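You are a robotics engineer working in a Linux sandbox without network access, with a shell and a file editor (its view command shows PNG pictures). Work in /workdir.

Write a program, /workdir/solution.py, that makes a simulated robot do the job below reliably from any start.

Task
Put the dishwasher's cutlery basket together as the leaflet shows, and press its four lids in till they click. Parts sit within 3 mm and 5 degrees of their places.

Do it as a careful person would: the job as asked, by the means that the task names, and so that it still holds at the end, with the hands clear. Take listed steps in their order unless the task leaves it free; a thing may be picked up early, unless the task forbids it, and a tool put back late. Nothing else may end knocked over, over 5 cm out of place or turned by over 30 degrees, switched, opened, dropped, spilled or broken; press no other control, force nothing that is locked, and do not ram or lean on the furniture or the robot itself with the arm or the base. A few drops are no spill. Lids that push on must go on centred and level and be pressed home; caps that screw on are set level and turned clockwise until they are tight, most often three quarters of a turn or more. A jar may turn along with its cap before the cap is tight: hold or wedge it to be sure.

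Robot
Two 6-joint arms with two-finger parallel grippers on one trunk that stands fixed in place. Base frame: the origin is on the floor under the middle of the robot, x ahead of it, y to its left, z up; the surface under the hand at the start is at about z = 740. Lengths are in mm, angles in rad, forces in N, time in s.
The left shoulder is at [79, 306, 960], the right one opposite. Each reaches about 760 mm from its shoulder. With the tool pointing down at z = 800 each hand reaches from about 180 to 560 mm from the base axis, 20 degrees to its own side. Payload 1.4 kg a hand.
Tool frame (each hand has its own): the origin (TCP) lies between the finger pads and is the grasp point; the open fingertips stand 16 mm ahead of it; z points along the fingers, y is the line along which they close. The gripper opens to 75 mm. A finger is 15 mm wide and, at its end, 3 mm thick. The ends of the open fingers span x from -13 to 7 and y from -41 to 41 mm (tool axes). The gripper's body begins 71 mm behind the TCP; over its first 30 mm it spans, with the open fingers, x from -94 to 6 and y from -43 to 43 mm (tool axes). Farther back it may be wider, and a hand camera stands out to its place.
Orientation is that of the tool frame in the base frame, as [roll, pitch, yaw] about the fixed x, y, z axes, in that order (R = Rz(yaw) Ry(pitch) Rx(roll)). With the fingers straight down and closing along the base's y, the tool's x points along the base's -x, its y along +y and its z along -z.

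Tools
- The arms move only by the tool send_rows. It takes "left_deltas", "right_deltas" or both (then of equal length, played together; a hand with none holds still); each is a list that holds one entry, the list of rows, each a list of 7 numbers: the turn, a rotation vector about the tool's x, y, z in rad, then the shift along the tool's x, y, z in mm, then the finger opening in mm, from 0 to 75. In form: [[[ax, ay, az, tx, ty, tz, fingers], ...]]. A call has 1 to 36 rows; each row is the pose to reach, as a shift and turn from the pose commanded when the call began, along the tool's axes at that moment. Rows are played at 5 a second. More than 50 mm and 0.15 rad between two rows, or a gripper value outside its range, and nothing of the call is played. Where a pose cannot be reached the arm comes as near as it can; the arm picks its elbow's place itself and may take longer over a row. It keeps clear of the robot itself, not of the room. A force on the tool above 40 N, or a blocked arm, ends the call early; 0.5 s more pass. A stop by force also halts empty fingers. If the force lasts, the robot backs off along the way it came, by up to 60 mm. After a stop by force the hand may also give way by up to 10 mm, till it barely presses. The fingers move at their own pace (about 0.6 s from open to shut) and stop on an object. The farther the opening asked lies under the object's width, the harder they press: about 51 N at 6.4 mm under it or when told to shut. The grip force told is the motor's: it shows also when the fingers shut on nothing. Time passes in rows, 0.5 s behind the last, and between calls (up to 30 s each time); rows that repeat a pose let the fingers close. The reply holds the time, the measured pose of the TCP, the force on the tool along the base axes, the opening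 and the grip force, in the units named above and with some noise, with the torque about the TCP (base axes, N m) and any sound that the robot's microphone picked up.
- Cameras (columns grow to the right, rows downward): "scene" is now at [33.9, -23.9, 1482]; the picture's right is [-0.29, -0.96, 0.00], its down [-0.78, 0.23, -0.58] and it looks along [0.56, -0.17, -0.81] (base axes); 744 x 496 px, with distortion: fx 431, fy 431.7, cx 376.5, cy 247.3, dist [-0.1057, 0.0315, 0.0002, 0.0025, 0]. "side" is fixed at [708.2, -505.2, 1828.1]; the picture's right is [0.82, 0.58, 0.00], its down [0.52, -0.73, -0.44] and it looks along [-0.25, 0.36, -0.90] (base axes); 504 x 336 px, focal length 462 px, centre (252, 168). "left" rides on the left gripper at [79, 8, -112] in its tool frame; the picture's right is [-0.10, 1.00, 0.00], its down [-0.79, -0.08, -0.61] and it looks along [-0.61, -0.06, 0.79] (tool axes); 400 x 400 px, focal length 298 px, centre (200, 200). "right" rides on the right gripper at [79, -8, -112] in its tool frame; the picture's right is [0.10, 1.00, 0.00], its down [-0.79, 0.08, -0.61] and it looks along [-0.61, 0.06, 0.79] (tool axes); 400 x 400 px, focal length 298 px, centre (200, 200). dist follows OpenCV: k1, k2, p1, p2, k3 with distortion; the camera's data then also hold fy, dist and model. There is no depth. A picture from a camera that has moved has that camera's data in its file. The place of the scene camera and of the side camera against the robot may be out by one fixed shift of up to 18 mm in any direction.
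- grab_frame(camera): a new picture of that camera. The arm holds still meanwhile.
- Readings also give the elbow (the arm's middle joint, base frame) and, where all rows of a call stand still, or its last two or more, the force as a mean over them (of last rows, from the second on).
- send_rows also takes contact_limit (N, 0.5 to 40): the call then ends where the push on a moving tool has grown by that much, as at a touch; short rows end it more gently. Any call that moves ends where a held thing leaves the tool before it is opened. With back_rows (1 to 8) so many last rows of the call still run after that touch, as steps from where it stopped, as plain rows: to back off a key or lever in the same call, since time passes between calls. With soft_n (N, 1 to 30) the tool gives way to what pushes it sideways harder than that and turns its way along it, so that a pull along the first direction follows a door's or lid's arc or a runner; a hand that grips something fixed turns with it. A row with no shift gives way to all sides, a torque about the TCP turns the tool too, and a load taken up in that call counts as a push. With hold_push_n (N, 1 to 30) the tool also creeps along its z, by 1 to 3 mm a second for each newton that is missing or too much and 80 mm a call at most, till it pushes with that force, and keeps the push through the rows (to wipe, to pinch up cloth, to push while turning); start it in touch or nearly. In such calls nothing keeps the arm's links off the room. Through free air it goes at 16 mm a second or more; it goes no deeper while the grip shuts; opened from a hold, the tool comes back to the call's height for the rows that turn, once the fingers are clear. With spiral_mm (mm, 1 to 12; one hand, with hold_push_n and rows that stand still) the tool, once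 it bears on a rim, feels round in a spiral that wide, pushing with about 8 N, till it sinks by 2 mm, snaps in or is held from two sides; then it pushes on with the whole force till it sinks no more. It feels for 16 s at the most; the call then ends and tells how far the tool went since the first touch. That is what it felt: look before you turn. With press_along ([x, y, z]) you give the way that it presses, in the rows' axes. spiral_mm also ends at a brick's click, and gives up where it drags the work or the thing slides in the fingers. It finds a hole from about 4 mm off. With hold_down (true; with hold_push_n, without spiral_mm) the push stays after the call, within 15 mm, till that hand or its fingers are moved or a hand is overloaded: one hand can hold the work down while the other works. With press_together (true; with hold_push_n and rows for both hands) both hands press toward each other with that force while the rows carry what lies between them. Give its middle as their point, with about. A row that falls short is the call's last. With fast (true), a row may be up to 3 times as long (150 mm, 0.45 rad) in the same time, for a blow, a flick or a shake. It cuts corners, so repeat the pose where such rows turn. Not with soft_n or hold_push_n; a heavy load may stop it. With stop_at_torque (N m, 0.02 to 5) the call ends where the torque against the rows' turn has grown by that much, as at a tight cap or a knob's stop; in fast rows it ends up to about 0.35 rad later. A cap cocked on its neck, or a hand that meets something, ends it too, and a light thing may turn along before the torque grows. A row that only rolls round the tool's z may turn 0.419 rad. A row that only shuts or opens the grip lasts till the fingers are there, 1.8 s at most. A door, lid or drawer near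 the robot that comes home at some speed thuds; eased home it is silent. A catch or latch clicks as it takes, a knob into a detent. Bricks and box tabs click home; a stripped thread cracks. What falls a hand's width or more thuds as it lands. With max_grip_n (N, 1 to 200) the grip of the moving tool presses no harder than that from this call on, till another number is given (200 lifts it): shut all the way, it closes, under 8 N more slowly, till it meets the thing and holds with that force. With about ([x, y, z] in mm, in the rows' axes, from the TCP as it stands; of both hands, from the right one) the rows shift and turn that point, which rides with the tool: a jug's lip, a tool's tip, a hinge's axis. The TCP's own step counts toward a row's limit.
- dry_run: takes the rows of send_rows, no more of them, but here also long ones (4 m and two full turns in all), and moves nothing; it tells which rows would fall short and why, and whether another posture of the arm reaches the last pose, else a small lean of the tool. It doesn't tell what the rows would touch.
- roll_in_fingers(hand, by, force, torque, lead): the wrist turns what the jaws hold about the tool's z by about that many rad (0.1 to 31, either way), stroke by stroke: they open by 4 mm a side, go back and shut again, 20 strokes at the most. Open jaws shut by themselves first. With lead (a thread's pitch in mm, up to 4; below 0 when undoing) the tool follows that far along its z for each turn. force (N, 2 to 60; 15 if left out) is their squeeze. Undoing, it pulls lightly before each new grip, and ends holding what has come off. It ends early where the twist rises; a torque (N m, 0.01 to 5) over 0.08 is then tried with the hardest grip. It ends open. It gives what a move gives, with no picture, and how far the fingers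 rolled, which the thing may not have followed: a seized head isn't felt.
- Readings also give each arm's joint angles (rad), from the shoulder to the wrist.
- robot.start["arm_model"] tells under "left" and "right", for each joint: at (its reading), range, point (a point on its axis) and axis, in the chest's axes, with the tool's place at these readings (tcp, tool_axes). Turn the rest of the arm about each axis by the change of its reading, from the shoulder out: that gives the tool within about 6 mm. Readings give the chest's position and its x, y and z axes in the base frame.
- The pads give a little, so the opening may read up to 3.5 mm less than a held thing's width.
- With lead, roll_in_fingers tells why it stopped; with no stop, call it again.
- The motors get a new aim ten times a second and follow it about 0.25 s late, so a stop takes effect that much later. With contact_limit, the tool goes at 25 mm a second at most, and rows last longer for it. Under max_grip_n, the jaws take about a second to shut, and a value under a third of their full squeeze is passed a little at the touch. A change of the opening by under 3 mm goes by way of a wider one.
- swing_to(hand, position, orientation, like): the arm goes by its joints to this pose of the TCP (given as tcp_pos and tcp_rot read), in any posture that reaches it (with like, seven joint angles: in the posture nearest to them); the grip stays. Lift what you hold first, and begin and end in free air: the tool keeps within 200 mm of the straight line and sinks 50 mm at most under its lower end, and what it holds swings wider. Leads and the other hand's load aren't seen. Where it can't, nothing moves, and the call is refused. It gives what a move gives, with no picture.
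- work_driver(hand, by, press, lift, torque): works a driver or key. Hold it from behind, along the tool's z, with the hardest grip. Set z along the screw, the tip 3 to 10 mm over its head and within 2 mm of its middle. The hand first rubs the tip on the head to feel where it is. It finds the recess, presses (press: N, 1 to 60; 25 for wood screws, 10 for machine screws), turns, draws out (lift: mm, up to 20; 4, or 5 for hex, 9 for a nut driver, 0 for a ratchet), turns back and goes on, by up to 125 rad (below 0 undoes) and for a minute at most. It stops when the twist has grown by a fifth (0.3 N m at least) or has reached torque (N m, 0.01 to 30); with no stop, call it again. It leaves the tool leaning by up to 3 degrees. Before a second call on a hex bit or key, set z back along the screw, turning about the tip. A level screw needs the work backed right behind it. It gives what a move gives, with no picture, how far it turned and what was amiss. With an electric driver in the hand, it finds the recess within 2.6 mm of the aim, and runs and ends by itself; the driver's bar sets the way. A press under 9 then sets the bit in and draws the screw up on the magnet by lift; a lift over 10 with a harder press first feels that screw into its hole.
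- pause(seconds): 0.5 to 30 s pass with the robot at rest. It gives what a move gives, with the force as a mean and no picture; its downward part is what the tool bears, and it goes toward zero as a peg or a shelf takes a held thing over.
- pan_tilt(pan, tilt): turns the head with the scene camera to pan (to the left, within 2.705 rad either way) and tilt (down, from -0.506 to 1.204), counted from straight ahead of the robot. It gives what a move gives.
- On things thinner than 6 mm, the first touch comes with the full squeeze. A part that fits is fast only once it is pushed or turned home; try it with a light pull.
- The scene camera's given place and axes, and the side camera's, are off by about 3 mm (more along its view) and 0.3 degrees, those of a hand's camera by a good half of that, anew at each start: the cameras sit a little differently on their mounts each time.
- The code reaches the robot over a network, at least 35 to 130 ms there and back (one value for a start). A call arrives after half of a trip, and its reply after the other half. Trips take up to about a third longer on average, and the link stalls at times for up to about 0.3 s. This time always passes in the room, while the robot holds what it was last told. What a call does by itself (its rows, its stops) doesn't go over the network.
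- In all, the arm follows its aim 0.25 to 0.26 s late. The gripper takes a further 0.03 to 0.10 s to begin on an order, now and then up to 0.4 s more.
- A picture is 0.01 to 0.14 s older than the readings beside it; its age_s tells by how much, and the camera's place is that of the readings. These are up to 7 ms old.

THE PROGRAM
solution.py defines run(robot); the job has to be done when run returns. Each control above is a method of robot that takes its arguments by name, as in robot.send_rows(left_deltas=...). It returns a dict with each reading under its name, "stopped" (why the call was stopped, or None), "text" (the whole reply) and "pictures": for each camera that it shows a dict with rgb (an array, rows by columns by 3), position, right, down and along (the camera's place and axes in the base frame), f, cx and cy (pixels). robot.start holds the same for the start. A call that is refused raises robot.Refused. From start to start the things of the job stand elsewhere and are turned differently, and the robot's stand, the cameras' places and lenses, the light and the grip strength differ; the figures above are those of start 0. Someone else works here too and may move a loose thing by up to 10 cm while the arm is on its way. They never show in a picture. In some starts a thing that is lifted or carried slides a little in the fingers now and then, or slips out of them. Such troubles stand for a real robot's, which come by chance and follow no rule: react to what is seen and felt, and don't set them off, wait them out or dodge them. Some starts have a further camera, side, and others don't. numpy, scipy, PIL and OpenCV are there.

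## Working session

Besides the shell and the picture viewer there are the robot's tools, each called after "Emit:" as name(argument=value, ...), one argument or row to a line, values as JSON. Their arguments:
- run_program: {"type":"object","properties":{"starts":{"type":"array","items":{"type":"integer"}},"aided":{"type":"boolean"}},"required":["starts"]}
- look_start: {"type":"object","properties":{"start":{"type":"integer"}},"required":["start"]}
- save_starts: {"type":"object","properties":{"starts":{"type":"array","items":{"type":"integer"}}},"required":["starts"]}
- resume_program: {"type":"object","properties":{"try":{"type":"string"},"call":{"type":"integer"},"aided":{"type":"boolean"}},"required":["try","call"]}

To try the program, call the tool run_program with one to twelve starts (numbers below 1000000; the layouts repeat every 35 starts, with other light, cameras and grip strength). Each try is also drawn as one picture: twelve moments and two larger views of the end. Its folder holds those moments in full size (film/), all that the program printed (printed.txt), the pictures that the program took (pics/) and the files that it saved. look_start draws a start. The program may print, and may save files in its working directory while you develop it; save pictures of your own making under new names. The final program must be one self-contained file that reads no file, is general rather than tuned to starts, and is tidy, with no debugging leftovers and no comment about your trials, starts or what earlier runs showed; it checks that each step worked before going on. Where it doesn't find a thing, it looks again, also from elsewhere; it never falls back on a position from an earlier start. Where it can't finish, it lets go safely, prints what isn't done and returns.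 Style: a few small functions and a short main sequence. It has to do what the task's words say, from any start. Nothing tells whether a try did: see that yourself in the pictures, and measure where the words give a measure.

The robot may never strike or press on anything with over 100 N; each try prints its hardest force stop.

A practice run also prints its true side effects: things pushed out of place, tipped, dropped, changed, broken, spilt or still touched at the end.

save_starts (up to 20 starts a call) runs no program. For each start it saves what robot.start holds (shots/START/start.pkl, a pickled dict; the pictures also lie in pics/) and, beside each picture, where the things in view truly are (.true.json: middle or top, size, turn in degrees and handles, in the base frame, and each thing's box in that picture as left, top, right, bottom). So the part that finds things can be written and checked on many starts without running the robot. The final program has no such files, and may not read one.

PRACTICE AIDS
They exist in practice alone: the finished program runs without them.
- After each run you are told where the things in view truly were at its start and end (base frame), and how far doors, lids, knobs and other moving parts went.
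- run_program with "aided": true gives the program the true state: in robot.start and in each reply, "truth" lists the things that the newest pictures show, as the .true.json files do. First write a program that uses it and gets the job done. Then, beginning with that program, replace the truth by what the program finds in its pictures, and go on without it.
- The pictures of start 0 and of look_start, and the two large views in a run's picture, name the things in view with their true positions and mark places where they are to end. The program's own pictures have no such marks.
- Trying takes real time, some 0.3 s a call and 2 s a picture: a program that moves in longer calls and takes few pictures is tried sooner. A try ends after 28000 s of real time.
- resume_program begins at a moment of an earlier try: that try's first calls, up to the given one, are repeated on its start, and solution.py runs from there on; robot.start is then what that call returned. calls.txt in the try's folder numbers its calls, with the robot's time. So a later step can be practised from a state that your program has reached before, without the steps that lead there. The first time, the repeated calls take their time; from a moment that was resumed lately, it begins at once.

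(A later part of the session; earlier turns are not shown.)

```bash
cd /workdir; cat src/a_geometry.py src/b_parts.py src/c_vision.py
```

```text
import collections
import contextlib
import functools
import itertools
import re

import cv2
import numpy as np
from scipy.linalg import block_diag
from scipy.ndimage import gaussian_filter1d, maximum_filter
from scipy.spatial.distance import cdist
from scipy.spatial.transform import Rotation

TABLE = 740.0
DEG = np.pi / 180


# ---------------------------------------------------------------- poses (4 x 4 matrices, singly or stacked)

def shift(x=0.0, y=0.0, z=0.0):
    T = np.tile(np.eye(4), np.broadcast(x, y, z).shape + (1, 1))
    T[..., 0, 3], T[..., 1, 3], T[..., 2, 3] = x, y, z
    return T


def turn(axis, angle):
    i, j = ('xyz'.index(axis) + 1) % 3, ('xyz'.index(axis) + 2) % 3
    T = np.tile(np.eye(4), np.shape(angle) + (1, 1))
    T[..., i, i], T[..., i, j], T[..., j, i], T[..., j, j] = np.cos(angle), -np.sin(angle), np.sin(angle), np.cos(angle)
    return T


def twist(x):
    T = shift(*np.moveaxis(np.asarray(x)[..., 3:], -1, 0))
    T[..., :3, :3] = Rotation.from_rotvec(np.reshape(x, (-1, 6))[:, :3]).as_matrix().reshape(*T.shape[:-2], 3, 3)
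    return T


def untwist(T):
    return np.concatenate([Rotation.from_matrix(T[..., :3, :3]).as_rotvec(), T[..., :3, 3]], -1)


def inv(T):
    return np.linalg.inv(T)


def apply(T, points):
    return np.asarray(points, float) @ np.swapaxes(T[..., :3, :3], -1, -2) + (T[..., None, :3, 3] if T.ndim > 2 else T[:3, 3])


def upright(T):
    """The pose on the table that is nearest to T."""
    return shift(*T[:2, 3], TABLE) @ turn('z', np.arctan2(T[1, 0], T[0, 0]))


def downward(heading, lean):
    """Tool axes with the fingers down, the hand facing along heading and the tips leaning forward."""
    return turn('z', heading) @ turn('y', np.pi - np.asarray(lean))


# ---------------------------------------------------------------- arm kinematics

UPPER, FORE, CRANK, WRIST = 264.0, 252.2, 0.24, 74.0
FLANGE = shift(44, 0, 166.3)
STIFFNESS = np.array([80, 80, 80, 10, 10, 10])  # N m per rad
LOW, HIGH = np.array([-2.5, -1.53, 0.3, -1.536, -1.536, -2.059]), np.array([2.5, 2.06, 3.05, 1.536, 1.536, 2.059])


def elbow(q):
    """The elbow's pose, with z along the forearm, seen from the shoulder at joint angles q."""
    return turn('z', q[..., 0]) @ shift(x=20) @ turn('y', q[..., 1]) @ shift(z=UPPER) @ turn('y', q[..., 2] - CRANK)


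def forward(q):
    """The tool's pose, seen from the shoulder at joint angles q."""
    return elbow(q) @ shift(z=FORE) @ turn('y', q[..., 3] + CRANK) @ shift(z=WRIST) @ turn('x', q[..., 4]) @ turn('z', q[..., 5]) @ FLANGE


def backward(T):
    """Joint angles for a tool pose seen from the shoulder, and the room (rad) left to the nearest limit."""
    wrist = T @ inv(FLANGE)
    pan = np.arctan2(wrist[..., 1, 3], wrist[..., 0, 3])
    M = turn('z', -pan) @ wrist
    pitch = np.arctan2(M[..., 0, 2], M[..., 2, 2]) % (2 * np.pi)
    out, up = M[..., 0, 3] - 20 - WRIST * np.sin(pitch), M[..., 2, 3] - WRIST * np.cos(pitch)
    cosine = (out ** 2 + up ** 2 - UPPER ** 2 - FORE ** 2) / (2 * UPPER * FORE)
    bend = np.arccos(np.clip(cosine, -1, 1))
    lift = np.arctan2(out, up) - np.arctan2(FORE * np.sin(bend), UPPER + FORE * np.cos(bend))
    q = np.stack([pan, lift, bend + CRANK, pitch - lift - bend - CRANK, -np.arcsin(np.clip(M[..., 1, 2], -1, 1)),
                  np.arctan2(M[..., 1, 0], M[..., 1, 1])], -1)
    return q, np.minimum(np.minimum(q - LOW, HIGH - q).min(-1), 0.995 - cosine)


# ---------------------------------------------------------------- the parts, built of boxes about the middle of their underside

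def box(x, y, z):
    return np.sort(np.array([x, y, z], float).T, axis=0)


def lattice(x, y, z, cells, bar=2.6, frame=4.0):
    whole, bars = box(x, y, z), []
    for axis in np.flatnonzero(cells):
        lo, hi = whole[:, axis]
        middles = np.linspace(lo + frame, hi - frame, cells[axis] + 1)[1:-1]
        for span in [(lo, lo + frame), (hi - frame, hi)] + [(m - bar / 2, m + bar / 2) for m in middles]:
            bars.append(whole.copy())
            bars[-1][:, axis] = span
    return bars


def mirrored(boxes, *axes):
    for axis in axes:
        boxes = boxes + [np.sort(b * (1 - 2 * np.eye(3)[axis]), axis=0) for b in boxes]
    return boxes


def pinch(x, y, z, heading, leans):
    """Tool poses with the fingertips at a point of a part."""
    return shift(x, y, z) @ downward(heading * DEG, np.array(leans) * DEG) @ shift(z=-16)


def both_ways(poses):
    """Every part looks the same when turned half round."""
    return (np.asarray(poses)[..., None, :, :] @ turn('z', np.array([0, np.pi]))).reshape(-1, 4, 4)


class Kind:
    """Fine boxes for seeing, coarse ones for keeping clear, ways to hold it, the seats that it offers, and shifts that look much alike."""

    def __init__(self, name, boxes, solids, grips=(), widths=(), seats=(), repeats=()):
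        self.name, self.boxes, self.solids, self.grips, self.seats = name, boxes, solids, np.array(grips), seats
        self.widths = widths  # between fingers that close along its x, y or z
        self.half, self.middle = np.max(solids, (0, 1)) * (1, 1, 0), np.mean(solids[0], 0)
        self.repeats = [np.eye(4)] + [shift(*sign * np.array(step)) for step in repeats for sign in (-1, 1)]


PLATE, MESH = (-1.5, 1.5), [(9.5, 0, 0), (0, 0, 9.5)]
DIVIDER = Kind('divider',
               lattice((-51.5, 51.5), PLATE, (0, 41), (10, 0, 3)) + mirrored(lattice((2.5, 51.5), PLATE, (41, 83), (4, 0, 4)), 0),
               [box((-51.5, 51.5), PLATE, (0, 83))], pinch(-18, 0, 56, 0, range(5, 31, 5)), (49, 3), repeats=MESH)
HANDLE = Kind('handle',
              lattice((-97.5, 97.5), PLATE, (43, 92), (20, 0, 4)) + [box((-39, 39), (-4.5, 4.5), (122, 133.5))]
              + mirrored(lattice((2.5, 46.75), PLATE, (0, 43), (4, 0, 4)) + lattice((51.75, 97.5), PLATE, (0, 43), (4, 0, 4))
                         + [box((28, 36), PLATE, (92, 122))], 0),
              [box((-97.5, 97.5), PLATE, (0, 92)), box((-39, 39), (-5, 5), (92, 134))],
              pinch(-75, 0, 66, 0, (20, 25, 30)), (0, 3, 11.5), repeats=MESH)
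PLATES = DIVIDER, HANDLE
LID = Kind('lid', lattice((-45.5, 45.5), (-24.4, 24.4), (0, 8), (6, 1, 0)) + [box((-3.25, 3.25), (-12, 12), (8, 22))]
           + mirrored([box((-45.5, 45.5), (5.45, 8.2), (1.4, 6.6))], 1),
           [box((-45.5, 45.5), (-24.5, 24.5), (0, 8)), box((-3.25, 3.25), (-12, 12), (8, 22))],
           [*pinch(0, 6, 11.5, 90, (5, 13, 21)), *pinch(0, -6, 11.5, 90, (22, 30))], (6.5, 24))
RACK = Kind('rack', [box((-40, 40), (-62, 62), (0, 6))] + mirrored([box((-40, 40), y, (6, 22)) for y in ((2, 38), (42, 62))], 1),
            [box((-40, 40), (-62, 62), (0, 22))], seats=[(DIVIDER, shift(0, y, 6)) for y in (-40, 0, 40)], repeats=[(0, 40, 0)])
STAND = Kind('stand', [box((-80, 80), (-22, 22), (0, 6))] + mirrored([box((-80, 80), (2, 22), (6, 22))], 1),
             [box((-80, 80), (-22, 22), (0, 22))], seats=[(HANDLE, shift(z=6))])
BASKET = Kind('basket',
              lattice((-101, 101), (-55, 55), (0, 3), (24, 13, 0))
              + mirrored(lattice((-101, 101), (52.5, 55), (3, 83), (20, 0, 7)) + [box((-101, 101), (52.5, 55), (83, 95))], 1)
              + mirrored(lattice((98.5, 101), (-52.5, 52.5), (3, 83), (0, 10, 7)) + [box((98.5, 101), (-55, 55), (83, 95))], 0)
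              + mirrored([box((2.1, 4.6), (48, 52.5), (3, 92)), box((44.65, 47.15), (48, 52.5), (3, 83)),
                          box((51.35, 53.85), (48, 52.5), (3, 83)), box((94, 98.5), (2.1, 4.6), (3, 83)),
                          box((4.6, 20), (48.5, 52.5), (82, 86)), box((94.5, 98.5), (20, 52.5), (82, 86))], 0, 1),
              mirrored([box((-101, 101), (52.5, 55), (0, 95)), box((98.5, 101), (-55, 55), (0, 95))], 0, 1),
              [grip for side in (-1, 1) for at in ((-74, side * 53.75, 83, 0), (side * 99.75, -14, 87, 90))
               for grip in pinch(*at, (10, 20, 30))], (2.5, 2.5),
              [(DIVIDER, shift(x, 0, 3) @ turn('z', np.pi / 2)) for x in (-49.25, 0, 49.25)] + [(HANDLE, shift(z=3))]
              + [(LID, shift(x, y, 87)) for x in (-51.5, 51.5) for y in (-27, 27)], [(49.25, 0, 0)])


STEP, PIECE = 1.5, 20.0


class Shape:
    """A kind with some of its seats filled: its boxes, and points along their edges, grouped in short pieces."""

    def __init__(self, kind, filled):
        bodies = [(kind, np.eye(4))] + [kind.seats[i] for i in filled]
        self.boxes, self.solids = (np.vstack([np.sort(apply(T, getattr(k, name)), axis=1) for k, T in bodies]) for name in ('boxes', 'solids'))
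        self.points = np.vstack([apply(T, edges(k)[0]) for k, T in bodies])
        self.tangent, self.u, self.v = np.concatenate([edges(k)[1] @ T[:3, :3].T for k, T in bodies], 1)
        self.piece = np.concatenate([edges(k)[2] * 9 + i for i, (k, _) in enumerate(bodies)])
        self.long = np.bincount(self.piece)[self.piece] * STEP > .88 * PIECE
        self.skin = np.vstack([edge_points(b, 8.0)[:, :3] for b in self.solids])


@functools.cache
def edges(kind):
    """Points on a kind's outer edges; the edge's direction and its faces' normals at each; the piece that it belongs to."""
    rows = np.unique(np.vstack([edge_points(b, STEP) for b in kind.boxes]), axis=0)
    tangent, u, v = (np.eye(3)[(rows[:, 3].astype(int) + i) % 3] for i in range(3))
    u, v, keep = u * rows[:, 4:5], v * rows[:, 5:6], np.ones(len(rows), bool)
    for probe in rows[:, :3] + .1 * np.array([u + v, u - v, v - u]):
        for b in kind.boxes:
            keep &= ~((probe > b[0]) & (probe < b[1])).all(1)
    key = np.c_[np.where(tangent > 0, np.round(rows[:, :3] / PIECE), rows[:, :3]), rows[:, 3:]][keep]
    return rows[keep, :3], np.array([tangent, u, v])[:, keep], np.unique(key, axis=0, return_inverse=True)[1].ravel()


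def edge_points(b, step):
    """Rows of x, y, z, the edge's axis and the outward signs of its two faces."""
    rows = []
    for axis, side_j, side_k in itertools.product(range(3), (0, 1), (0, 1)):
        j, k = (axis + 1) % 3, (axis + 2) % 3
        ticks = (np.arange(np.ceil(b[0, axis] / step - .3), np.floor(b[1, axis] / step - .7) + 1) + .5) * step
        rows.append(np.tile([0., 0, 0, axis, 2 * side_j - 1, 2 * side_k - 1], (len(ticks), 1)))
        rows[-1][:, axis], rows[-1][:, j], rows[-1][:, k] = ticks, b[side_j, j], b[side_k, k]
    return np.vstack(rows)


@functools.cache
def shape_of(kind, filled=frozenset()):
    return Shape(kind, filled)


def finger(opening, side):
    """Points on the four long edges of a finger, in the tool frame."""
    return np.array([(x, side * (opening / 2 + y), 16 - h) for h in range(0, 76, 5) for x in (5, -3 - 1.1 * h) for y in (0, 3 + .3 * h)])


@functools.cache
def hand(opening):
    bodies = (box((-94, 6), (-43, 43), (-101, -71)), box((65, 108), (-25, 25), (-140, -106)), box((-84, -4), (-40, 40), (-200, -150)))
    return np.vstack([finger(opening, 1), finger(opening, -1)] + [edge_points(b, 14.0)[:, :3] for b in bodies])


def gap(points, boxes):
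    """The least distance from a set of points (or from each of several sets) to some boxes."""
    points = points[..., None, :]
    return np.sqrt(((points - np.clip(points, boxes[:, 0], boxes[:, 1])) ** 2).sum(-1).min((-1, -2)))


# ---------------------------------------------------------------- seeing: the parts' edges are fitted to the hand cameras' pictures

def hidden(boxes, eye, points):
    slope = (1 / (points - eye + 1e-9)).astype(np.float32)
    corners = (boxes - eye).astype(np.float32)
    enter = np.zeros((len(points), len(boxes)), np.float32)
    leave = np.ones_like(enter)
    for axis in range(3):
        a, b = np.outer(slope[:, axis], corners[:, 0, axis]), np.outer(slope[:, axis], corners[:, 1, axis])
        enter, leave = np.maximum(enter, np.minimum(a, b)), np.minimum(leave, np.maximum(a, b))
    return (enter < leave).any(1)


class View:
    """A hand camera's picture, with the arm's joint readings at that time. All poses here are in that hand's tool frame."""

    def __init__(self, picture, arm):
        self.rgb, self.arm, self.q, self.mount = picture['rgb'], arm, arm.q, arm.mount
        self.focal, self.centre = picture['f'], np.array([picture['cx'], picture['cy']]) - .5
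        light = np.log(self.rgb.astype(np.float32) + 15)
        grey = cv2.GaussianBlur(light.mean(2), (0, 0), .6)
        tint = cv2.GaussianBlur(light[..., 0] - light[..., 2], (0, 0), .8) * 1.5
        slope = np.dstack([cv2.Sobel(plane, cv2.CV_32F, dx, 1 - dx, ksize=1) for plane in (grey, tint) for dx in (1, 0)])
        energy = cv2.GaussianBlur((slope ** 2).sum(2), (0, 0), 2.5)
        self.free = np.ones(grey.shape, np.uint8)
        self.free[int(self.project([[6, 0, -62]])[0, 1]):] = 0
        for side in (-1, 1):
            cv2.fillConvexPoly(self.free, cv2.convexHull(self.project(finger(arm.width, side)).astype(np.int32)), 0)
        self.free = cv2.erode(self.free, np.ones((7, 7), np.uint8), borderValue=0)
        self.slope = slope / np.sqrt(energy + .03 ** 2)[..., None] * self.free[..., None]
        blue = cv2.morphologyEx(cv2.GaussianBlur(-tint, (0, 0), 1), cv2.MORPH_CLOSE, np.ones((13, 13), np.uint8))
        self.grey, self.busy = grey, np.clip(np.log(cv2.erode(energy, np.ones((7, 7), np.uint8)) / .09 ** 2 + 1e-9), -1, 1)
        bars = cv2.GaussianBlur(cv2.morphologyEx(light.max(2), cv2.MORPH_OPEN, np.ones((9, 9), np.uint8)), (0, 0), 1)
        cues = (blue + np.median(tint[self.free > 0]) - .42) / .15, (np.percentile(bars[self.free > 0], 70) - bars) / .25 - 1
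        self.blue, self.dark = np.minimum(np.clip(cues, -1, 1), 2 * cv2.GaussianBlur(self.busy, (0, 0), 3) + 1)

    def tool(self, x=None):
        return self.arm.pose(x, self.q)

    def relative(self, thing):
        """A thing's pose in this view, as a function of the belief."""
        return lambda x: inv(self.tool(x)) @ thing.pose(x)

    def share(self, thing):
        """How much of a thing lies within the picture."""
        return self.sees(apply(inv(self.tool()) @ thing.pose(), thing.shape.skin)).mean()

    def broadside(self, thing):
        """How squarely a plate faces the camera, from 0 to 1."""
        eye = (inv(thing.pose()) @ self.tool() @ self.mount)[:3, 3]
        return abs(eye[1]) / np.linalg.norm(eye) if thing.kind in PLATES else 1.0

    def project(self, points):
        local = apply(inv(self.mount), points)
        return local[..., :2] / np.maximum(local[..., 2:], 1) * self.focal + self.centre

    def sees(self, points):
        pixel = np.clip(np.round(self.project(points)), 0, np.array(self.free.shape[::-1]) - 1).astype(int)
        return self.free[pixel[..., 1], pixel[..., 0]] > 0

    def visible(self, shape, T, others=()):
        """Which edge points show, with other (shape, pose) pairs in the way."""
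        eye = self.mount[:3, 3]
        to_eye = apply(inv(T), eye) - shape.points
        points = apply(T, shape.points + .05 * (shape.u + shape.v))
        shown = (((to_eye * shape.u).sum(1) > 0) | ((to_eye * shape.v).sum(1) > 0)) & self.sees(points)
        for body, place in [*others, (shape, T)]:
            local_eye, local = apply(inv(place), eye), apply(inv(place), points)
            behind = shown & hidden(np.array([[body.boxes.min((0, 1)), body.boxes.max((0, 1))]]), local_eye, local)
            shown[behind] = ~hidden(body.boxes, local_eye, local[behind])
        return np.flatnonzero(shown)

    def profiles(self, shape, T, shown, reach):
        """Per piece of edge: contrast against sideways offset, that offset's rate with the pose, and a weight."""
        shown = shown[np.argsort(shape.piece[shown], kind='stable')]
        points = shape.points[shown]
        pixel = self.project(apply(T, points))
        along = (self.project(apply(T, points + .1 * shape.tangent[shown])) - pixel) * 10 * STEP
        length = np.linalg.norm(along, axis=1) + 1e-9
        normal = (along[:, ::-1] * [-1, 1] / length[:, None]).astype(np.float32)
        rate = ((self.project(apply(T @ twist(np.eye(6) * 1e-4), points)) - pixel) * normal).sum(2).T * 1e4
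        offsets = np.arange(-reach, reach + .1, .5, dtype=np.float32)
        found = cv2.remap(self.slope, pixel[:, None].astype(np.float32) + offsets[:, None] * normal[:, None], None, cv2.INTER_LINEAR)
        across = found[..., 0::2] * normal[:, None, :1] + found[..., 1::2] * normal[:, None, 1:]
        starts = np.flatnonzero(np.diff(shape.piece[shown], prepend=-1))
        share = (length / np.repeat(np.add.reduceat(length, starts), np.diff(starts, append=len(length)))).astype(np.float32)
        strength = np.minimum((np.add.reduceat(across * share[:, None, None], starts) ** 2).sum(2), 2)
        strength -= gaussian_filter1d(strength, 8, axis=1, mode='reflect')
        cell = tuple(np.clip(pixel[:, ::-1], 0, np.array(self.free.shape) - 1).astype(int).T)
        crowd = np.zeros(self.free.shape, np.float32)
        np.add.at(crowd, cell, length)
        weight = np.add.reduceat(length / np.maximum(cv2.GaussianBlur(crowd, (0, 0), 2)[cell] * 5, 1), starts) / 30
        return strength, np.add.reduceat(rate * share[:, None], starts), weight


def climb(profiles, spread, start, x, blurs, keep):
    """Lets a swarm of pose changes x climb the edge profiles; gives the best distinct ones with their scores."""
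    strength, rate, weight = profiles
    rate, weight = (rate @ spread).astype(np.float32), weight.astype(np.float32)
    reach, base = (strength.shape[1] - 1) / 4, np.arange(len(weight), dtype=np.int32) * strength.shape[1]

    def judge(x):
        at = np.clip(2 * (x.astype(np.float32) @ rate.T + reach), 0, 4 * reach - .01)
        index = at.astype(np.int32)
        at -= index
        index += base
        value = (smooth[index] * (1 - at) + smooth[index + 1] * at) @ weight - .5 * ((x + start) ** 2).sum(1)
        return value, ((slope[index] * (1 - at) + slope[index + 1] * at) * weight) @ rate - (x + start)

    for blur in blurs:
        smooth = gaussian_filter1d(strength, 2 * blur + .1, axis=1, mode='constant')
        slope = np.gradient(smooth, .5, axis=1)
        curve = np.abs(np.gradient(slope, .5, axis=1)).mean(1) @ weight / weight.sum()
        smooth, slope = smooth.ravel(), slope.ravel()
        solve, gain = inv((rate.T * weight) @ rate * curve + np.eye(6)), np.ones((len(x), 1))
        score, uphill = judge(x)
        for _ in range(7):
            trial = x + gain * (uphill @ solve)
            new_score, new_uphill = judge(trial)
            better = (new_score > score)[:, None]
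            x, uphill, gain = np.where(better, trial, x), np.where(better, new_uphill, uphill), gain * np.where(better, 1.5, .3)
            score = np.maximum(score, new_score)
        best = np.argsort(-score)[:max(len(x) // 2, keep)]
        x, score = x[best], score[best]
    picks = []
    for i in range(len(x)):
        if len(picks) < keep and (np.abs((x[picks] - x[i]) @ rate.T).mean(1) > .7).all():
            picks.append(i)
    return start + x[picks], score[picks]


def fingertip_offset(views):
    """By how many pixels the shut fingertips stand off their place in some views."""
    grey, shifts = np.max([view.grey for view in views], 0), np.mgrid[-12:12:.25, -12:12:.25].reshape(2, -1).T

    def light(out):
        outline = [(5.7, side * (1.5 + .2 * h + out), 16 - h) for side in (-1, 1) for h in range(1, 21)]
        outline += [(5.7 + out, y, 16 + out) for y in np.linspace(-1, 1, 12)]
        return cv2.remap(grey, (views[0].project(outline) + shifts[:, None]).astype(np.float32), None, cv2.INTER_CUBIC).sum(1)
    return shifts[np.argmax(light(.4) - light(-.4))]


Fit = collections.namedtuple('Fit', 'pose score quality noise')


def fit(view, shape, guess, cov, others, random):
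    """The pose near guess (whose error has covariance cov) at which the shape's edges best match the picture."""
    spread, zero = np.linalg.cholesky(cov), np.zeros(6)

    def polish(x, shown, size, count):
        profiles = view.profiles(shape, guess @ twist(spread @ x), shown, 10)
        rate = profiles[1] @ spread
        steps = random.normal(size=(count, 6)) @ np.linalg.cholesky(inv(rate.T @ rate / len(rate) * 6 / size ** 2 + np.eye(6))).T
        steps[0] = 0
        xs, scores = climb(profiles, spread, x, steps, (.6, .3, 0), 1)
        return scores[0], xs[0], profiles

    shown, starts = view.visible(shape, guess, others), [zero]
    outline = shown[shape.long[shown]]
    if len(outline) > 20:
        scatter = np.median(np.linalg.norm(view.profiles(shape, guess, outline, 1)[1] @ spread, axis=1))
        profiles = view.profiles(shape, guess, outline, int(np.clip(3 * scatter + 5, 8, 60)))
        for blurs in ((3, 1.5, .7), (1.5, .7)):
            starts += list(climb(profiles, spread, zero, random.normal(size=(300, 6)), blurs, 3)[0])
    if len(shown) > 20:
        x = max((polish(x, shown, 3, 60) for x in starts), key=lambda result: result[0])[1]
        shown = view.visible(shape, guess @ twist(spread @ x), others)
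    if len(shown) <= 20:
        return Fit(guess, 0.0, 0.0, cov)
    score, x, (_, rate, weight) = polish(polish(x, shown, 3, 100)[1], shown, .5, 4)
    noise = inv((rate.T * weight) @ rate * min(1, 20 / weight.sum()) + inv(doubt(30, 100)))
    return Fit(guess @ twist(spread @ x), score, score / weight.sum(), noise)


def doubt(degrees, mm, about=(0, 0, 0)):
    """Covariance of a pose that may be turned (about a point) and shifted by so much along each axis."""
    spread = np.diag(np.r_[np.ones(3) * degrees * DEG, np.ones(3) * mm])
    spread[3:, :3] = np.cross(about, spread[:3, :3]).T
    return spread @ spread.T
```

```bash
cd /workdir; cat src/d_arm.py src/e_cell.py
```

```text
# ---------------------------------------------------------------- what is believed about the arms' errors and the things' places

class Belief:
    """A Kalman filter over rows of six numbers: each corrects a pose or an arm's joint readings."""

    def __init__(self):
        self.x, self.cov = np.zeros((0, 6)), np.zeros((0, 0))

    def add(self, cov):
        self.x, self.cov = np.vstack([self.x, np.zeros(6)]), block_diag(self.cov, cov)
        return len(self.x) - 1

    def loosen(self, row, cov, forget=False):
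        span = slice(6 * row, 6 * row + 6)
        if forget:
            self.x[row] = self.cov[span] = self.cov[:, span] = 0
        self.cov[span, span] += cov

    def predict(self, model, x):
        nudged = x + np.eye(x.size).reshape(-1, *x.shape) * 1e-5
        return model(x), untwist(inv(model(x)) @ model(nudged)).T * 1e5

    def absorb(self, model, seen, noise):
        x = self.x
        for _ in range(3):
            pose, rate = self.predict(model, x)
            gain = self.cov @ rate.T @ inv(rate @ self.cov @ rate.T + noise)
            x = self.x + (gain @ (untwist(inv(pose) @ seen) + rate @ (x - self.x).ravel())).reshape(-1, 6)
        cov = self.cov - gain @ rate @ self.cov
        self.x, self.cov = x, (cov + cov.T) / 2


class Thing:
    """A thing on the table. Only a plate that has fallen may be off level."""

    def __init__(self, belief, kind, filled=()):
        self.belief, self.kind, self.filled = belief, kind, frozenset(filled)
        self.origin, self.row = np.eye(4), belief.add(doubt(1, 1))

    def put(self, place, degrees=10, mm=30):
        self.origin = place if self.kind in PLATES else upright(place)
        self.loosen(degrees, mm, forget=True)

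    def loosen(self, degrees, mm, forget=False):
        cov = doubt(degrees, mm, self.kind.middle) if self.kind in PLATES else doubt([.05, .05, degrees], [mm, mm, .1])
        self.belief.loosen(self.row, cov, forget)

    def pose(self, x=None):
        return self.origin @ twist((self.belief.x if x is None else x)[..., self.row, :])

    @property
    def shape(self):
        return shape_of(self.kind, self.filled)


class Load:
    """A part in a hand. Its row of the belief tells how it has slid, in the tool frame."""

    def __init__(self, arm, part, grip, bound_for):
        self.arm, self.part, self.kind, self.shape = arm, part, part.kind, shape_of(part.kind)
        self.origin, self.row, self.bound_for, self.tries = inv(grip), arm.load_row, bound_for, 0
        arm.belief.loosen(self.row, doubt([.4, 1, .4], [.7, .3, .7]), forget=True)

    def loosen(self, degrees, mm):
        self.arm.belief.loosen(self.row, doubt([.1, degrees, .1], np.array([1, 0, 1]) * mm + (0, .1, 0)))

    def pose(self, x=None):
        return self.arm.pose(x) @ twist((self.arm.belief.x if x is None else x)[..., self.row, :]) @ self.origin

    @property
    def grip(self):
        return inv(self.pose()) @ self.arm.pose()

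    def slid(self, *amounts):
        """The part's poses, from where it is believed to be, after sliding down in the fingers by so many times 10 degrees and mm."""
        return self.grip @ twist(np.outer(amounts, (0, 10 * DEG, 0, 0, 0, 10))) @ inv(self.grip)


# ---------------------------------------------------------------- an arm

EMPTY = .9  # mm: fingers nearer together than this hold nothing


class Trouble(Exception):
    pass


def between(a, b, step=8.0):
    """Poses on the straight way from a (left out) to b."""
    way = untwist(inv(a) @ b)
    count = int(max(np.linalg.norm(way[3:]) / step, np.linalg.norm(way[:3]) / step * 200)) + 1
    return a @ twist(np.outer(np.arange(1, count + 1) / count, way))


def apart(a, b):
    """The distance (mm) and the angle (degrees) between two poses."""
    cosine = ((a[..., :3, :3] * b[..., :3, :3]).sum((-1, -2)) - 1) / 2
    return np.linalg.norm((a - b)[..., :3, 3], axis=-1), np.arccos(np.clip(cosine, -1, 1)) / DEG


class Arm:
    def __init__(self, robot, belief, name, side):
        self.robot, self.belief, self.name, self.side = robot, belief, name, side
        self.shoulder = shift(*robot.start['chest position']) @ shift(60, 300 * side)
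        self.rows = [belief.add(doubt(.1, 2)), belief.add(np.eye(6) * .035 ** 2), belief.add(doubt(.4, 2.5))]
        self.lag, self.bias = np.array([3.3, 12.5, 7, 5, 6.3, 5]) / 1000, np.array([0, -1, -3, 0, 0, 0]) / 1000
        self.opening, self.clicked, self.load, self.load_row = 75.0, False, None, belief.add(doubt(1, 1))
        self.read(robot.start)
        self.aim, self.unsure = self.q, 0.0  # the robot's aim is not told, and is unsure after a call that was cut short
        picture = robot.start['pictures'][name]
        self.mount = inv(self.shoulder @ forward(self.q)) @ shift(*picture['position'])
        self.mount[:3, :3] = self.mount[:3, :3] @ Rotation.from_matrix(np.c_[picture['right'], picture['down'], picture['along']]).as_matrix()

    def read(self, reply):
        tool = shift(*reply[self.name + '_tcp_pos'])
        tool[:3, :3] = Rotation.from_euler('xyz', reply[self.name + '_tcp_rot']).as_matrix()
        self.reply, self.q, self.width = reply, backward(inv(self.shoulder) @ tool)[0], reply[self.name + '_grip_width']
        self.clicked |= bool(re.search('heard:.*(snap|click)', reply['text']))

    def pose(self, x=None, q=None):
        """Where the tool truly is at the joint readings q."""
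        base, joints, tool = np.moveaxis((self.belief.x if x is None else x)[..., self.rows, :], -2, 0)
        return self.shoulder @ twist(base) @ forward((self.q if q is None else q) + joints) @ twist(tool)

    def forearm(self, q):
        return apply(self.shoulder @ elbow(q), np.linspace((0, 0, 0), (0, 0, FORE), 9))

    def solve(self, poses):
        base, joints, tool = self.belief.x[self.rows]
        q, room = backward(inv(self.shoulder @ twist(base)) @ poses @ inv(twist(tool)))
        return q - joints, room

    def send(self, aims):
        """Plays joint aims as rows; tells whether all of them were played."""
        poses = [self.shoulder @ forward(self.aim)]
        for pose in self.shoulder @ forward(aims):
            mm, degrees = apart(poses[-1], pose)
            poses += list(between(poses[-1], pose, 25)) if mm > 48 or degrees > 8.4 else [pose]
        for first in range(0, len(poses) - 1, 36):
            deltas = untwist(inv(poses[first]) @ np.array(poses[first + 1:first + 37]))
            self.read(self.robot.send_rows(**{self.name + '_deltas': [[[*map(float, row), float(self.opening)] for row in deltas]]}))
            cut_short = bool(self.reply['stopped']) or 'out of reach' in self.reply['text']
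            self.aim, self.unsure = (self.q, 1.0) if cut_short else (aims[-1], self.unsure)
            if self.load and self.width < EMPTY:
                raise Trouble(f'the {self.load.kind.name} slipped out of the {self.name} hand')
            if cut_short:
                return False
        return True

    def follow(self, path, push=None):
        """Follows joint angles, leading each joint by its friction. In free air that lead is learnt; in touch the load is pushed down (N)."""
        path = np.clip(np.vstack([path, path[-1]]), LOW + .03, HIGH - .03)
        self.belief.loosen(self.rows[1], np.eye(6) * (.0005 ** 2 + .004 ** 2 * np.abs(path[-1] - self.q).max()))
        if push:
            heights = (self.pose(q=self.q + np.eye(7, 6, -1) * 1e-5) @ inv(self.load.grip))[:, 2, 3]
            path = path - (heights[1:] - heights[0]) * 100 * push / STIFFNESS
        steps = np.diff(np.vstack([self.q, path]), axis=0) / .002
        ways = np.array(list(itertools.accumulate(steps, lambda way, step: np.clip(way + step, -1, 1), initial=np.zeros(6)))[1:])
        before = self.q, self.aim  #DBG
        done = self.send(path + self.bias + self.lag * ways)
        JOINTS(self.name, *before, path, ways[-1], self.aim, self.q, push, self.load is not None)  #DBG
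        if done and push is None:
            self.aim, self.unsure = self.aim + self.unsure * (self.q - path[-1]), self.unsure / 2
            short = np.clip(path[-1] - self.q, -.01, .01) * np.abs(ways[-1])
            self.lag, self.bias = np.clip(self.lag + .1 * short * ways[-1], .002, .02), np.clip(self.bias + .1 * short, -.02, .02)
        return done

    def path(self, poses, step=8.0):
        """Joint angles along straight lines through some poses."""
        path, room = self.solve(np.vstack([between(a, b, step) for a, b in zip(poses, poses[1:])]))
        if room[-1] < 0:
            raise Trouble('a pose is out of reach')
        return path

    def line(self, *goals, step=8.0, push=None):
        return self.follow(self.path([self.pose(), *goals], step), push)

    def settle(self, goal, mm=1.0, step=8.0):
        for _ in range(3):
            self.line(goal, step=step)
            if apart(self.pose(), goal)[0] < mm:
                break

    def rise(self, mm):
        """Straight up, as far as the arm reaches."""
        path, room = self.solve(between(self.pose(), shift(z=mm) @ self.pose(), 12))
        path = path[np.cumprod(room > .02) > 0]
        if len(path):
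            self.follow(path)

    def fingers(self, opening):
        self.opening = opening
        self.send(np.array([self.aim] * 3))

    def align(self, views):
        """Corrects the camera's place on the hand by where the shut fingertips show."""
        self.mount[:3, 3] -= self.mount[:3, :2] @ fingertip_offset(views) * apply(inv(self.mount), (5.7, 0, 16))[2] / views[0].focal

    def look(self):
        return View(self.robot.grab_frame(camera=self.name)['pictures'][self.name], self)


# ---------------------------------------------------------------- the work cell: both arms and the things on the table

BEAM = [box((0, 158), (-450, 450), (TABLE, 862))]
BODY = shape_of(Kind('robot', BEAM, BEAM + mirrored([box((0, 125), (245, 355), (862, 1020))], 1)))
ROOM = np.vstack([BODY.solids, [box((-2000, 2000), (-2000, 2000), (0, TABLE))]])
WHOLE_HAND = np.array([box((-100, 110), (-50, 50), (-260, 16))])
LIKENESS = {BASKET: (.17, .16), RACK: (.4, .28), STAND: (.33, .23), LID: (.42, .3), DIVIDER: (.3, .22), HANDLE: (.3, .22)}  # near, far


class Cell:
    def __init__(self, robot):
        self.belief, self.things, self.area, self.setbacks, self.failed = Belief(), [], None, 0, []
        self.arms = [Arm(robot, self.belief, 'left', 1), Arm(robot, self.belief, 'right', -1)]
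        self.missing = [Thing(self.belief, *entry) for entry in [(BASKET,), (RACK, (0, 1, 2)), (STAND, (0,))] + [(LID,)] * 4]
        self.basket = self.missing[0]

    def all(self, kind):
        return [thing for thing in self.things if thing.kind is kind]

    def other(self, arm):
        return self.arms[1 - self.arms.index(arm)]

    def whim(self, *shape):
        """Random numbers that grow with each setback, so that a plan that failed gives way to others."""
        return self.setbacks * np.random.default_rng(self.setbacks).random(shape)

    def clearance(self, points, but=()):
        return np.min([gap(points, ROOM)] + [gap(apply(inv(t.pose()), points), t.shape.solids) for t in self.things if t not in but], 0)

    def elbow_room(self, arm, q, points):
        """How far an arm, at some joint angles and with its hand at some points, keeps from the other one."""
        other = self.other(arm)
        forearms = np.linalg.norm(arm.forearm(q)[..., None, :] - other.forearm(other.q), axis=-1).min((-1, -2))
        return np.minimum(gap(apply(inv(other.pose()), points), WHOLE_HAND), forearms - 140)

    def leeway(self, arm, tools, opening, but=()):
        """The hand's least clearance at some poses. The robot judges its own body by the readings, and keeps a margin from it."""
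        as_read = arm.shoulder @ forward(arm.solve(tools)[0])
        margin = max(8 - 2 * self.setbacks, -3)
        return min(self.clearance(apply(tools, hand(opening)), but).min(), gap(apply(as_read, hand(opening)), BODY.solids).min() - margin)

    def route(self, arm, pose):
        """Joint angles to a pose, in an arc that clears everything if there is one; and by how much it keeps its distance."""
        goal, room = arm.solve(pose)
        if room < 0:
            raise Trouble('a pose is out of reach')
        length = apart(arm.pose(), pose)[0]
        body = np.vstack([hand(arm.opening), *(apply(inv(arm.load.grip) @ arm.load.slid(0, 1), arm.load.shape.skin) if arm.load else ())])
        time = np.linspace(0, 1, int(max(np.abs(goal - arm.q).max() / .085, length / 30)) + 4)
        share, best = time ** 2 * (3 - 2 * time), (None, -np.inf)
        for arc in (0, 0), (.08, 0), (.16, 0), (0, .2), (.25, 0), (0, .4), (.35, 0), (.2, .3), (0, .6), (.5, 0), (.3, .5), (.3, -.3):
            path = np.clip(arm.q + np.outer(share, goal - arm.q) - np.outer(np.sin(np.pi * time), (0, *arc, 0, 0, 0)), LOW, HIGH)
            points = apply(arm.pose(q=path), body)
            gaps = np.minimum(self.clearance(points), self.elbow_room(arm, path, points))
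            spare = (gaps - np.minimum(35, np.minimum(gaps[0] + .2 * length * share, gaps[-1] + .2 * length * (1 - share)))).min()
            best = max(best, (path[1:], spare), key=lambda pair: pair[1])
            if spare > -3:
                break
        return best

    def travel(self, arm, *goals, roughly=False):
        """Goes by the joints to the first goal, and straight on to the others. Where it is stopped, it goes some way back."""
        path, spare = self.route(arm, goals[0])
        if spare < -10:
            arm.rise(60)
            path, spare = self.route(arm, goals[0])
        LOG('travel', arm.name, fmt(goals[0]), 'spare', round(spare, 1))  #DBG
        path = np.vstack([path] + ([arm.path(goals, 15)] if goals[1:] else []))
        if not arm.follow(path) and not roughly:
            arm.follow(path[np.abs(path - arm.q).max(1).argmin()::-1][:6])
            raise Trouble(f'the {arm.name} arm was stopped on its way')

    def descend(self, arm, goal):
        """Comes to a pose from above, by way of the highest point over it that is within reach."""
        above = [shift(z=z) @ goal @ turn('y', -lean * DEG) for z in (55, 40, 25) for lean in (0, 8)]
        self.travel(arm, *[pose for pose in above if arm.solve(pose)[1] > .05][:1], goal)

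    def park(self, arm):
        home = shift(260, 400 * arm.side, 1000) @ downward(0, 0)
        if apart(arm.pose(), home)[0] > 60:
            self.travel(arm, home)

    def vantage(self, arm, point, distance, facing):
        """An easy and free pose from which the camera sees a point past the fingers, if possible along a given line."""
        ahead = np.arctan2(*(point - arm.shoulder[:3, 3])[1::-1])
        swing, lean, far = (grid.ravel() for grid in np.meshgrid(np.arange(-75, 76, 15), np.arange(-10, 46, 5), np.arange(.7, 1.25, .1)))
        ray = np.array([-.4, 0, .917])
        tools = shift(*point) @ downward(ahead + swing * DEG, lean * DEG) @ shift(*-(arm.mount[:3, 3] + np.outer(far * distance, ray)).T)
        q, room = arm.solve(tools)
        merit = 2 * np.minimum(room, .2) - np.abs(far - 1) - np.abs(swing) / 400 - np.abs(lean - 10) / 150
        merit -= hidden(BODY.boxes, point - (50, 0, 0), (tools @ arm.mount)[:, :3, 3])
        if facing is not None:
            merit += 1.5 * np.abs(tools[:, :3, :3] @ ray @ facing)
        for i in np.argsort(-merit):
            points = apply(tools[i], hand(arm.opening))
            if (room[i] > .05 and points[:, 2].min() > TABLE + 160 and self.clearance(points) > 45
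                    and self.elbow_room(arm, q[i], points) > 60 and self.route(arm, tools[i])[1] > -10):
                return tools[i]

    def glance(self, arm, point, distance, facing=None):
        """A view of a point from a vantage; None if the arm has none."""
        if not arm.load:
            arm.opening = 0.0
        tool = self.vantage(arm, np.array(point), distance, facing)
        if tool is not None:
            self.travel(arm, tool, roughly=True)
            return arm.look()

    def match(self, view, thing, tries=1, starts=(np.eye(4),)):
        """Fits a thing from some starts about its believed pose; each further try sets out from near the best fit so far."""
        guess, rate = self.belief.predict(view.relative(thing), self.belief.x)
        bodies = self.things + [arm.load for arm in self.arms if arm.load]
        others = [(body.shape, inv(view.tool()) @ body.pose()) for body in bodies if body is not thing] + [(BODY, inv(view.tool()))]
        cov, random = 2 * rate @ self.belief.cov @ rate.T + doubt(.3, 1), np.random.default_rng(0)
        found = max((fit(view, thing.shape, guess @ start, cov, others, random) for start in starts), key=lambda each: each.score)
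        for jump in random.multivariate_normal(np.zeros(6), cov / 2, tries - 1):
            found = max(found, fit(view, thing.shape, found.pose @ twist(jump), cov, others, random), key=lambda each: each.score)
        SHOW(self, view.arm, view, thing, found, view.relative(thing))  #DBG
        return found

    def see(self, view, thing, *search):
        """Corrects the belief by a view of a thing; tells whether the thing was there."""
        found = self.match(view, thing, *search)
        there = found.quality > LIKENESS[thing.kind][int(apart(view.mount, found.pose)[0] > 330)] and found.score > (4 if thing.kind in PLATES else 8)
        if there:
            self.belief.absorb(view.relative(thing), found.pose, found.noise + doubt(.1, .3))
        return there

    def confirm(self, arm, thing):
        thing.loosen(*((2, 6) if thing.kind is LID else (.3, .7)))
        view = arm.look()
        if not self.see(view, thing, 3 if thing.kind is LID else 1) and not self.see(view, thing, 4):
            self.lose(thing)
        return view

    def approach(self, arm, thing, goal):
        """Comes to a pose over a thing and checks that the thing is there, and not one slot farther on; gives the view."""
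        self.descend(arm, goal)
        view = self.confirm(arm, thing)
        if thing.kind.repeats[1:] and apart(view.tool() @ self.match(view, thing, 1, thing.kind.repeats).pose, thing.pose())[0] > 30:
            self.lose(thing)
        return view

    def lose(self, thing, why='is not where it was'):
        if thing in self.things and (thing.filled or thing.kind not in (RACK, STAND)):
            self.things.remove(thing)
            self.missing.append(thing)
        raise Trouble(f'the {thing.kind.name} {why}')
```

```bash
cd /workdir; cat src/f_find.py src/h_main.py
```

```text
# ---------------------------------------------------------------- finding the things

BENCH = np.array([(150, -420), (720, 420)])
SWEEPS = [(310, 200), (400, 100), (550, 190), (520, 0)], [(260, 90), (260, 230), (220, 320), (400, 310), (470, 170), (600, 100)]
NEARBY = [(0, -20), (-70, 40), (50, -90)]
CELL = 4.0


def cues(cell, view, kind):
    """A function that tells for some points how much a view looks like a kind there, from -1 to 1, and whether it shows them."""
    free, to_tool = view.free.astype(np.float32), inv(view.tool())
    for thing in cell.things:
        for solid in thing.shape.solids[int(kind in PLATES and thing.kind in (RACK, STAND)):]:
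            corners = view.project(apply(to_tool @ thing.pose(), list(itertools.product(*solid.T))))
            cv2.fillConvexPoly(free, cv2.convexHull(corners.astype(np.int32)), 0)
    cue = np.dstack([view.blue if kind is LID else view.dark if kind in PLATES else view.busy, free])
    return lambda points: cv2.remap(cue, view.project(apply(to_tool, points)).astype(np.float32), None, cv2.INTER_NEAREST)


def evidence(cell, views, kind, spots):
    """For spots on the table: how much the views show a lid or an upright lattice there."""
    total, count = 0, 0
    for cue in (cues(cell, view, kind) for view in views):
        found = np.array([cue(spots + (0, 0, z)) for z in ((6,) if kind is LID else (30, 48, 66, 82))])
        weight = found[..., 1].mean(0)
        total, count = total + weight * np.where(found[..., 1] > 0, found[..., 0], 1).min(0), count + weight
    return total / (count + .3)


@functools.cache
def stencils(shape):
    """For a shape turned in steps of 6 degrees: weights that are positive on its walls and negative around it."""
    x, y = np.mgrid[-33:34, -33:34] * CELL
    level = 60 if shape.solids[..., 2].max() > 60 else 4
    solids = shape.solids[shape.solids[:, 1, 2] > level]
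    points = apply(turn('z', -np.arange(0, 360, 6) * DEG), np.c_[x.ravel(), y.ravel(), np.full(x.size, level)])[..., None, :]
    on = gap(points, solids) < 2.5
    around = np.abs(gap(points, np.array([[solids.min((0, 1)), solids.max((0, 1))]])) - 16) < 6
    return (on / on.sum(1, keepdims=True) - .6 * around / around.sum(1, keepdims=True)).reshape(-1, *x.shape)


def vacant(cell, kind, place):
    """Whether a place's middle is well off every known thing; a lid may have been pushed away by a larger one."""
    return all(gap(apply(inv(t.pose()), [place[:3, 3]]), np.array([[-t.kind.half, t.kind.half]])) > 20
               for t in cell.things if kind is LID or t.kind is not LID)


def candidates(cell, views, thing, area):
    """The likeliest places of a thing within an area, the same way round as it last stood."""
    turns = (round(untwist(upright(thing.pose()))[2] / DEG / 6) + np.arange(-15, 15)) % 60
    x, y = np.meshgrid(*(np.arange(*span, CELL) for span in area.T), indexing='ij')
    seen = evidence(cell, views, thing.kind, np.dstack([x, y, np.full(x.shape, TABLE)]))
    scores = np.array([cv2.filter2D(seen, -1, stencil, borderType=cv2.BORDER_CONSTANT) for stencil in stencils(thing.shape)[turns]])
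    peaks = (scores == maximum_filter(scores, (5, 7, 7), mode=('wrap', 'nearest', 'nearest'))) & (scores > (.35 if thing.kind is LID else .15))
    k, i, j = np.argwhere(peaks)[np.argsort(-scores[peaks])].T
    places = shift(x[i, j], y[i, j], TABLE) @ turn('z', turns[k] * 6 * DEG)
    return [place for place in places if vacant(cell, thing.kind, place)][:5 if thing.kind is LID else 7]


def tumbles(cell, views, plate, count=20000):
    """The likeliest poses of a plate that has tipped over where it fell: random ones are improved, and the poorer ones dropped."""
    random, kind, last = np.random.default_rng(cell.setbacks), plate.kind, upright(plate.pose())
    seen, spots = [cues(cell, view, kind) for view in views], random.uniform(-1, 1, (900, 3)) * (kind.half[0] + 12, 0, 110)
    gaps = gap(spots[:, None] + kind.middle, np.array(kind.boxes))
    on, around = spots[gaps < 1.5][:90], spots[np.abs(gaps - 8) < 3][:90]

    def merit(poses):
        fill, rim = (np.mean([cue(apply(poses, points)).prod(-1).mean(-1) for cue in seen], 0) for points in (on, around))
        sunk = np.maximum(TABLE - apply(poses, on)[..., 2].min(1), 0)
        return fill - .4 * rim - sunk / 30 - (apart(poses, last)[0] / (200 + 30 * cell.setbacks)) ** 4
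    poses = last @ shift(*random.normal(0, 45 + 10 * cell.setbacks, (2, count))) @ twist(random.normal(size=(count, 6)) * (0, .15, .5, 0, 0, 0))
    poses = poses @ turn('x', random.uniform(-1.8, 1.8, count))
    poses = shift(z=TABLE - apply(poses, on)[..., 2].min(1) + random.exponential(15, count)) @ poses
    poses = poses[np.argsort(-merit(poses))[:300]]
    for size in np.geomspace(.8, .08, 30):
        trials = poses[:, None] @ twist(random.normal(size=(len(poses), 12, 6)) * size * np.outer(np.arange(12) > 0, [.25] * 3 + [15] * 3))
        merits = merit(trials.reshape(-1, 4, 4)).reshape(-1, 12)
        poses = trials[np.arange(len(poses)), merits.argmax(1)][np.argsort(-merits.max(1))[:int(.96 * len(poses))]]
    picks = []
    for pose in poses:
        if all(apart(way, pose)[0] > 12 or apart(way, pose)[1] > 15 for way in both_ways(np.reshape(picks, (-1, 4, 4)))):
            picks.append(pose)
    slots = [t.pose() @ seat for t in cell.things for i, (k, seat) in enumerate(t.kind.seats) if k is kind and i not in t.filled]
    return [*picks[:10] @ shift(*-kind.middle), *slots]


def locate(cell, views, thing, area):
    """Searches some views for a thing whose place is unknown; tells whether it was found."""
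    hits, last = [], thing.pose()
    for place in tumbles(cell, views, thing) if thing.kind in PLATES else candidates(cell, views, thing, area):
        thing.put(place, 5, 7)
        nearest = sorted(views, key=lambda view: apart(view.tool(), place)[0] / 2000 - view.share(thing) * view.broadside(thing))
        fits = [(cell.match(view, thing, 1 + 3 * (thing.kind in PLATES), thing.kind.repeats), view) for view in nearest[:2] if view.share(thing) > .6]
        fits = [(found.score * found.quality, found, view) for found, view in fits
                if found.quality > LIKENESS[thing.kind][1] and found.score > 6]
        hits += [max(fits, key=lambda hit: hit[0])] if fits else []
    thing.put(last)
    if hits:
        _, found, view = max(hits, key=lambda hit: hit[0])
        thing.put(view.tool() @ found.pose)
        cell.belief.absorb(view.relative(thing), found.pose, found.noise + doubt(.3, 1))
        cell.missing.remove(thing)
        cell.things.append(thing)
        LOG('found', thing.kind.name, fmt(thing.pose()), round(found.score), round(found.quality, 2))  #DBG
    return bool(hits)


def study(cell, views, area):
    """Lets the known things in some views correct the belief, and searches each view for missing lids."""
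    for view in views:
        cell.belief.loosen(view.arm.rows[1], np.eye(6) * .003 ** 2)
        for thing in cell.things:
            if view.share(thing) > .6:
                cell.see(view, thing, 3)
        all(locate(cell, [view], thing, area) for thing in list(cell.missing) if thing.kind is LID)


def survey(cell):
    """Looks where a lost thing was last seen, then over the whole bench and again from elsewhere, till everything is found."""
    views, last = [], cell.missing[0].pose()[:2, 3]
    rounds = [(last, NEARBY, last + [[-150], [150]])] if cell.area is not None else []
    for middle, aims, area in rounds + [(0, sweep, BENCH) for sweep in SWEEPS]:
        aims = aims + 7 * (2 * cell.whim(len(aims), 2) - cell.setbacks)
        for arm in cell.arms:
            if not arm.load:
                cell.park(cell.other(arm))
                fresh = [view for aim in aims * (1, arm.side) + middle if (view := cell.glance(arm, (*aim, TABLE), 400))]
                if len(fresh) > 2 and area is BENCH:
                    arm.align(fresh)
                views += fresh
                study(cell, fresh, area)
        for thing in [thing for thing in cell.missing if thing.kind is not LID]:
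            if views and locate(cell, views, thing, area):
                for view in views:
                    if view.share(thing) > .6:
                        cell.see(view, thing)
        if not cell.missing:
            corners = np.vstack([footprint(thing.kind, thing.pose()) for thing in cell.things])[:, :2]
            cell.area = np.array([corners.min(0), corners.max(0)]) if cell.area is None else cell.area
            return
    raise Trouble(f'the {cell.missing[0].kind.name} was not found')


# ---------------------------------------------------------------- the job

def still_due(cell):
    """The kinds of the parts that the basket still lacks, in the leaflet's order."""
    return [kind for index, (kind, _) in enumerate(BASKET.seats) if index not in cell.basket.filled]


def fetch(cell, kind):
    """Takes the next part up, or first brings the basket or a lid to where the arms can work with it."""
    parts, basket = supply(cell, kind), cell.basket.pose()[None]
    if not parts:
        raise Trouble(f'no {kind.name} is left to take')
    if kind in PLATES and cell.all(kind):
        return pick_up(cell, cell.all(kind)[0], empty_seats(cell, kind)[0])
    if plan := drag_plan(cell):
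        return draw_basket(cell, *plan)
    for index in hardest_first(cell, parts):
        if plan := seating_plan(cell, parts, index):
            return take(cell, *plan[:3], index)
        if any(set_aside(cell, lid, basket, [index], True) for lid in cell.all(kind)):
            return
    if not any(set_aside(cell, lid, basket, [index], False) for lid in cell.all(kind)):
        cell.failed.clear()
        cell.lose(parts[0].thing, 'is out of reach')
    cell.setbacks += 1


def step(cell):
    """Does whatever is due next."""
    arm = next((arm for arm in cell.arms if arm.load), None)
    if cell.missing:
        return survey(cell)
    if arm is None:
        return fetch(cell, still_due(cell)[0])
    cell.park(cell.other(arm))
    if arm.load.tries < len(ASIDES) and (seat := seat_for(cell, arm)):
        insert(cell, arm, *seat)
    elif arm.load.kind in PLATES and not arm.load.tries and meeting(cell, arm, arm.load.kind, arm.load.grip):
        hand_over(cell, arm)
    else:
        arm.load.tries, cell.setbacks = 0, cell.setbacks + 1
        put_back(cell, arm)


def back_off(cell):
    """After a mishap: notes what has slipped out, lets go of what is held by mistake, lifts the hands clear and checks their hold."""
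    for arm in cell.arms:
        if arm.load and arm.width < EMPTY:
            cell.missing.append(Thing(cell.belief, arm.load.kind))
            cell.missing[-1].put(arm.load.pose())
            arm.load = None
        if not arm.load and arm.width > EMPTY and not arm.opening:
            arm.fingers(arm.width + 15)
        height = (arm.load or arm).pose()[2, 3] - TABLE
        if height < 150:
            arm.rise(160 - height)
        if arm.load:
            gauge(cell, arm)


def set_down(arm):
    """Lets a held part sink till it rests on something, and lets go."""
    above = np.inf
    while (height := arm.load.pose()[2, 3] - TABLE) < above - 4 and height > 2:
        above = height
        arm.rise(-min(height, 12))
    release(arm)


def finish(cell):
    """Leaves both hands empty and clear."""
    for arm in sorted(cell.arms, key=lambda arm: arm.load is not None):
        with contextlib.suppress(Trouble):
            if arm.load:
                put_back(cell, arm)
        with contextlib.suppress(Trouble):
            if arm.load:
                set_down(arm)
            cell.park(arm)


def run(robot):
    cell = Cell(robot)
    for _ in range(100):
        if cell.setbacks > 8 or not still_due(cell):
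            break
        try:
            step(cell)
        except (Trouble, robot.Refused) as trouble:
            print('trouble:', trouble)
            LOG('TROUBLE', trouble)  #DBG
            cell.setbacks += 1
            with contextlib.suppress(Trouble):
                back_off(cell)
    finish(cell)
    due = still_due(cell)
    print('not put in: ' + ', '.join(kind.name for kind in due) if due else 'the basket is put together')
```

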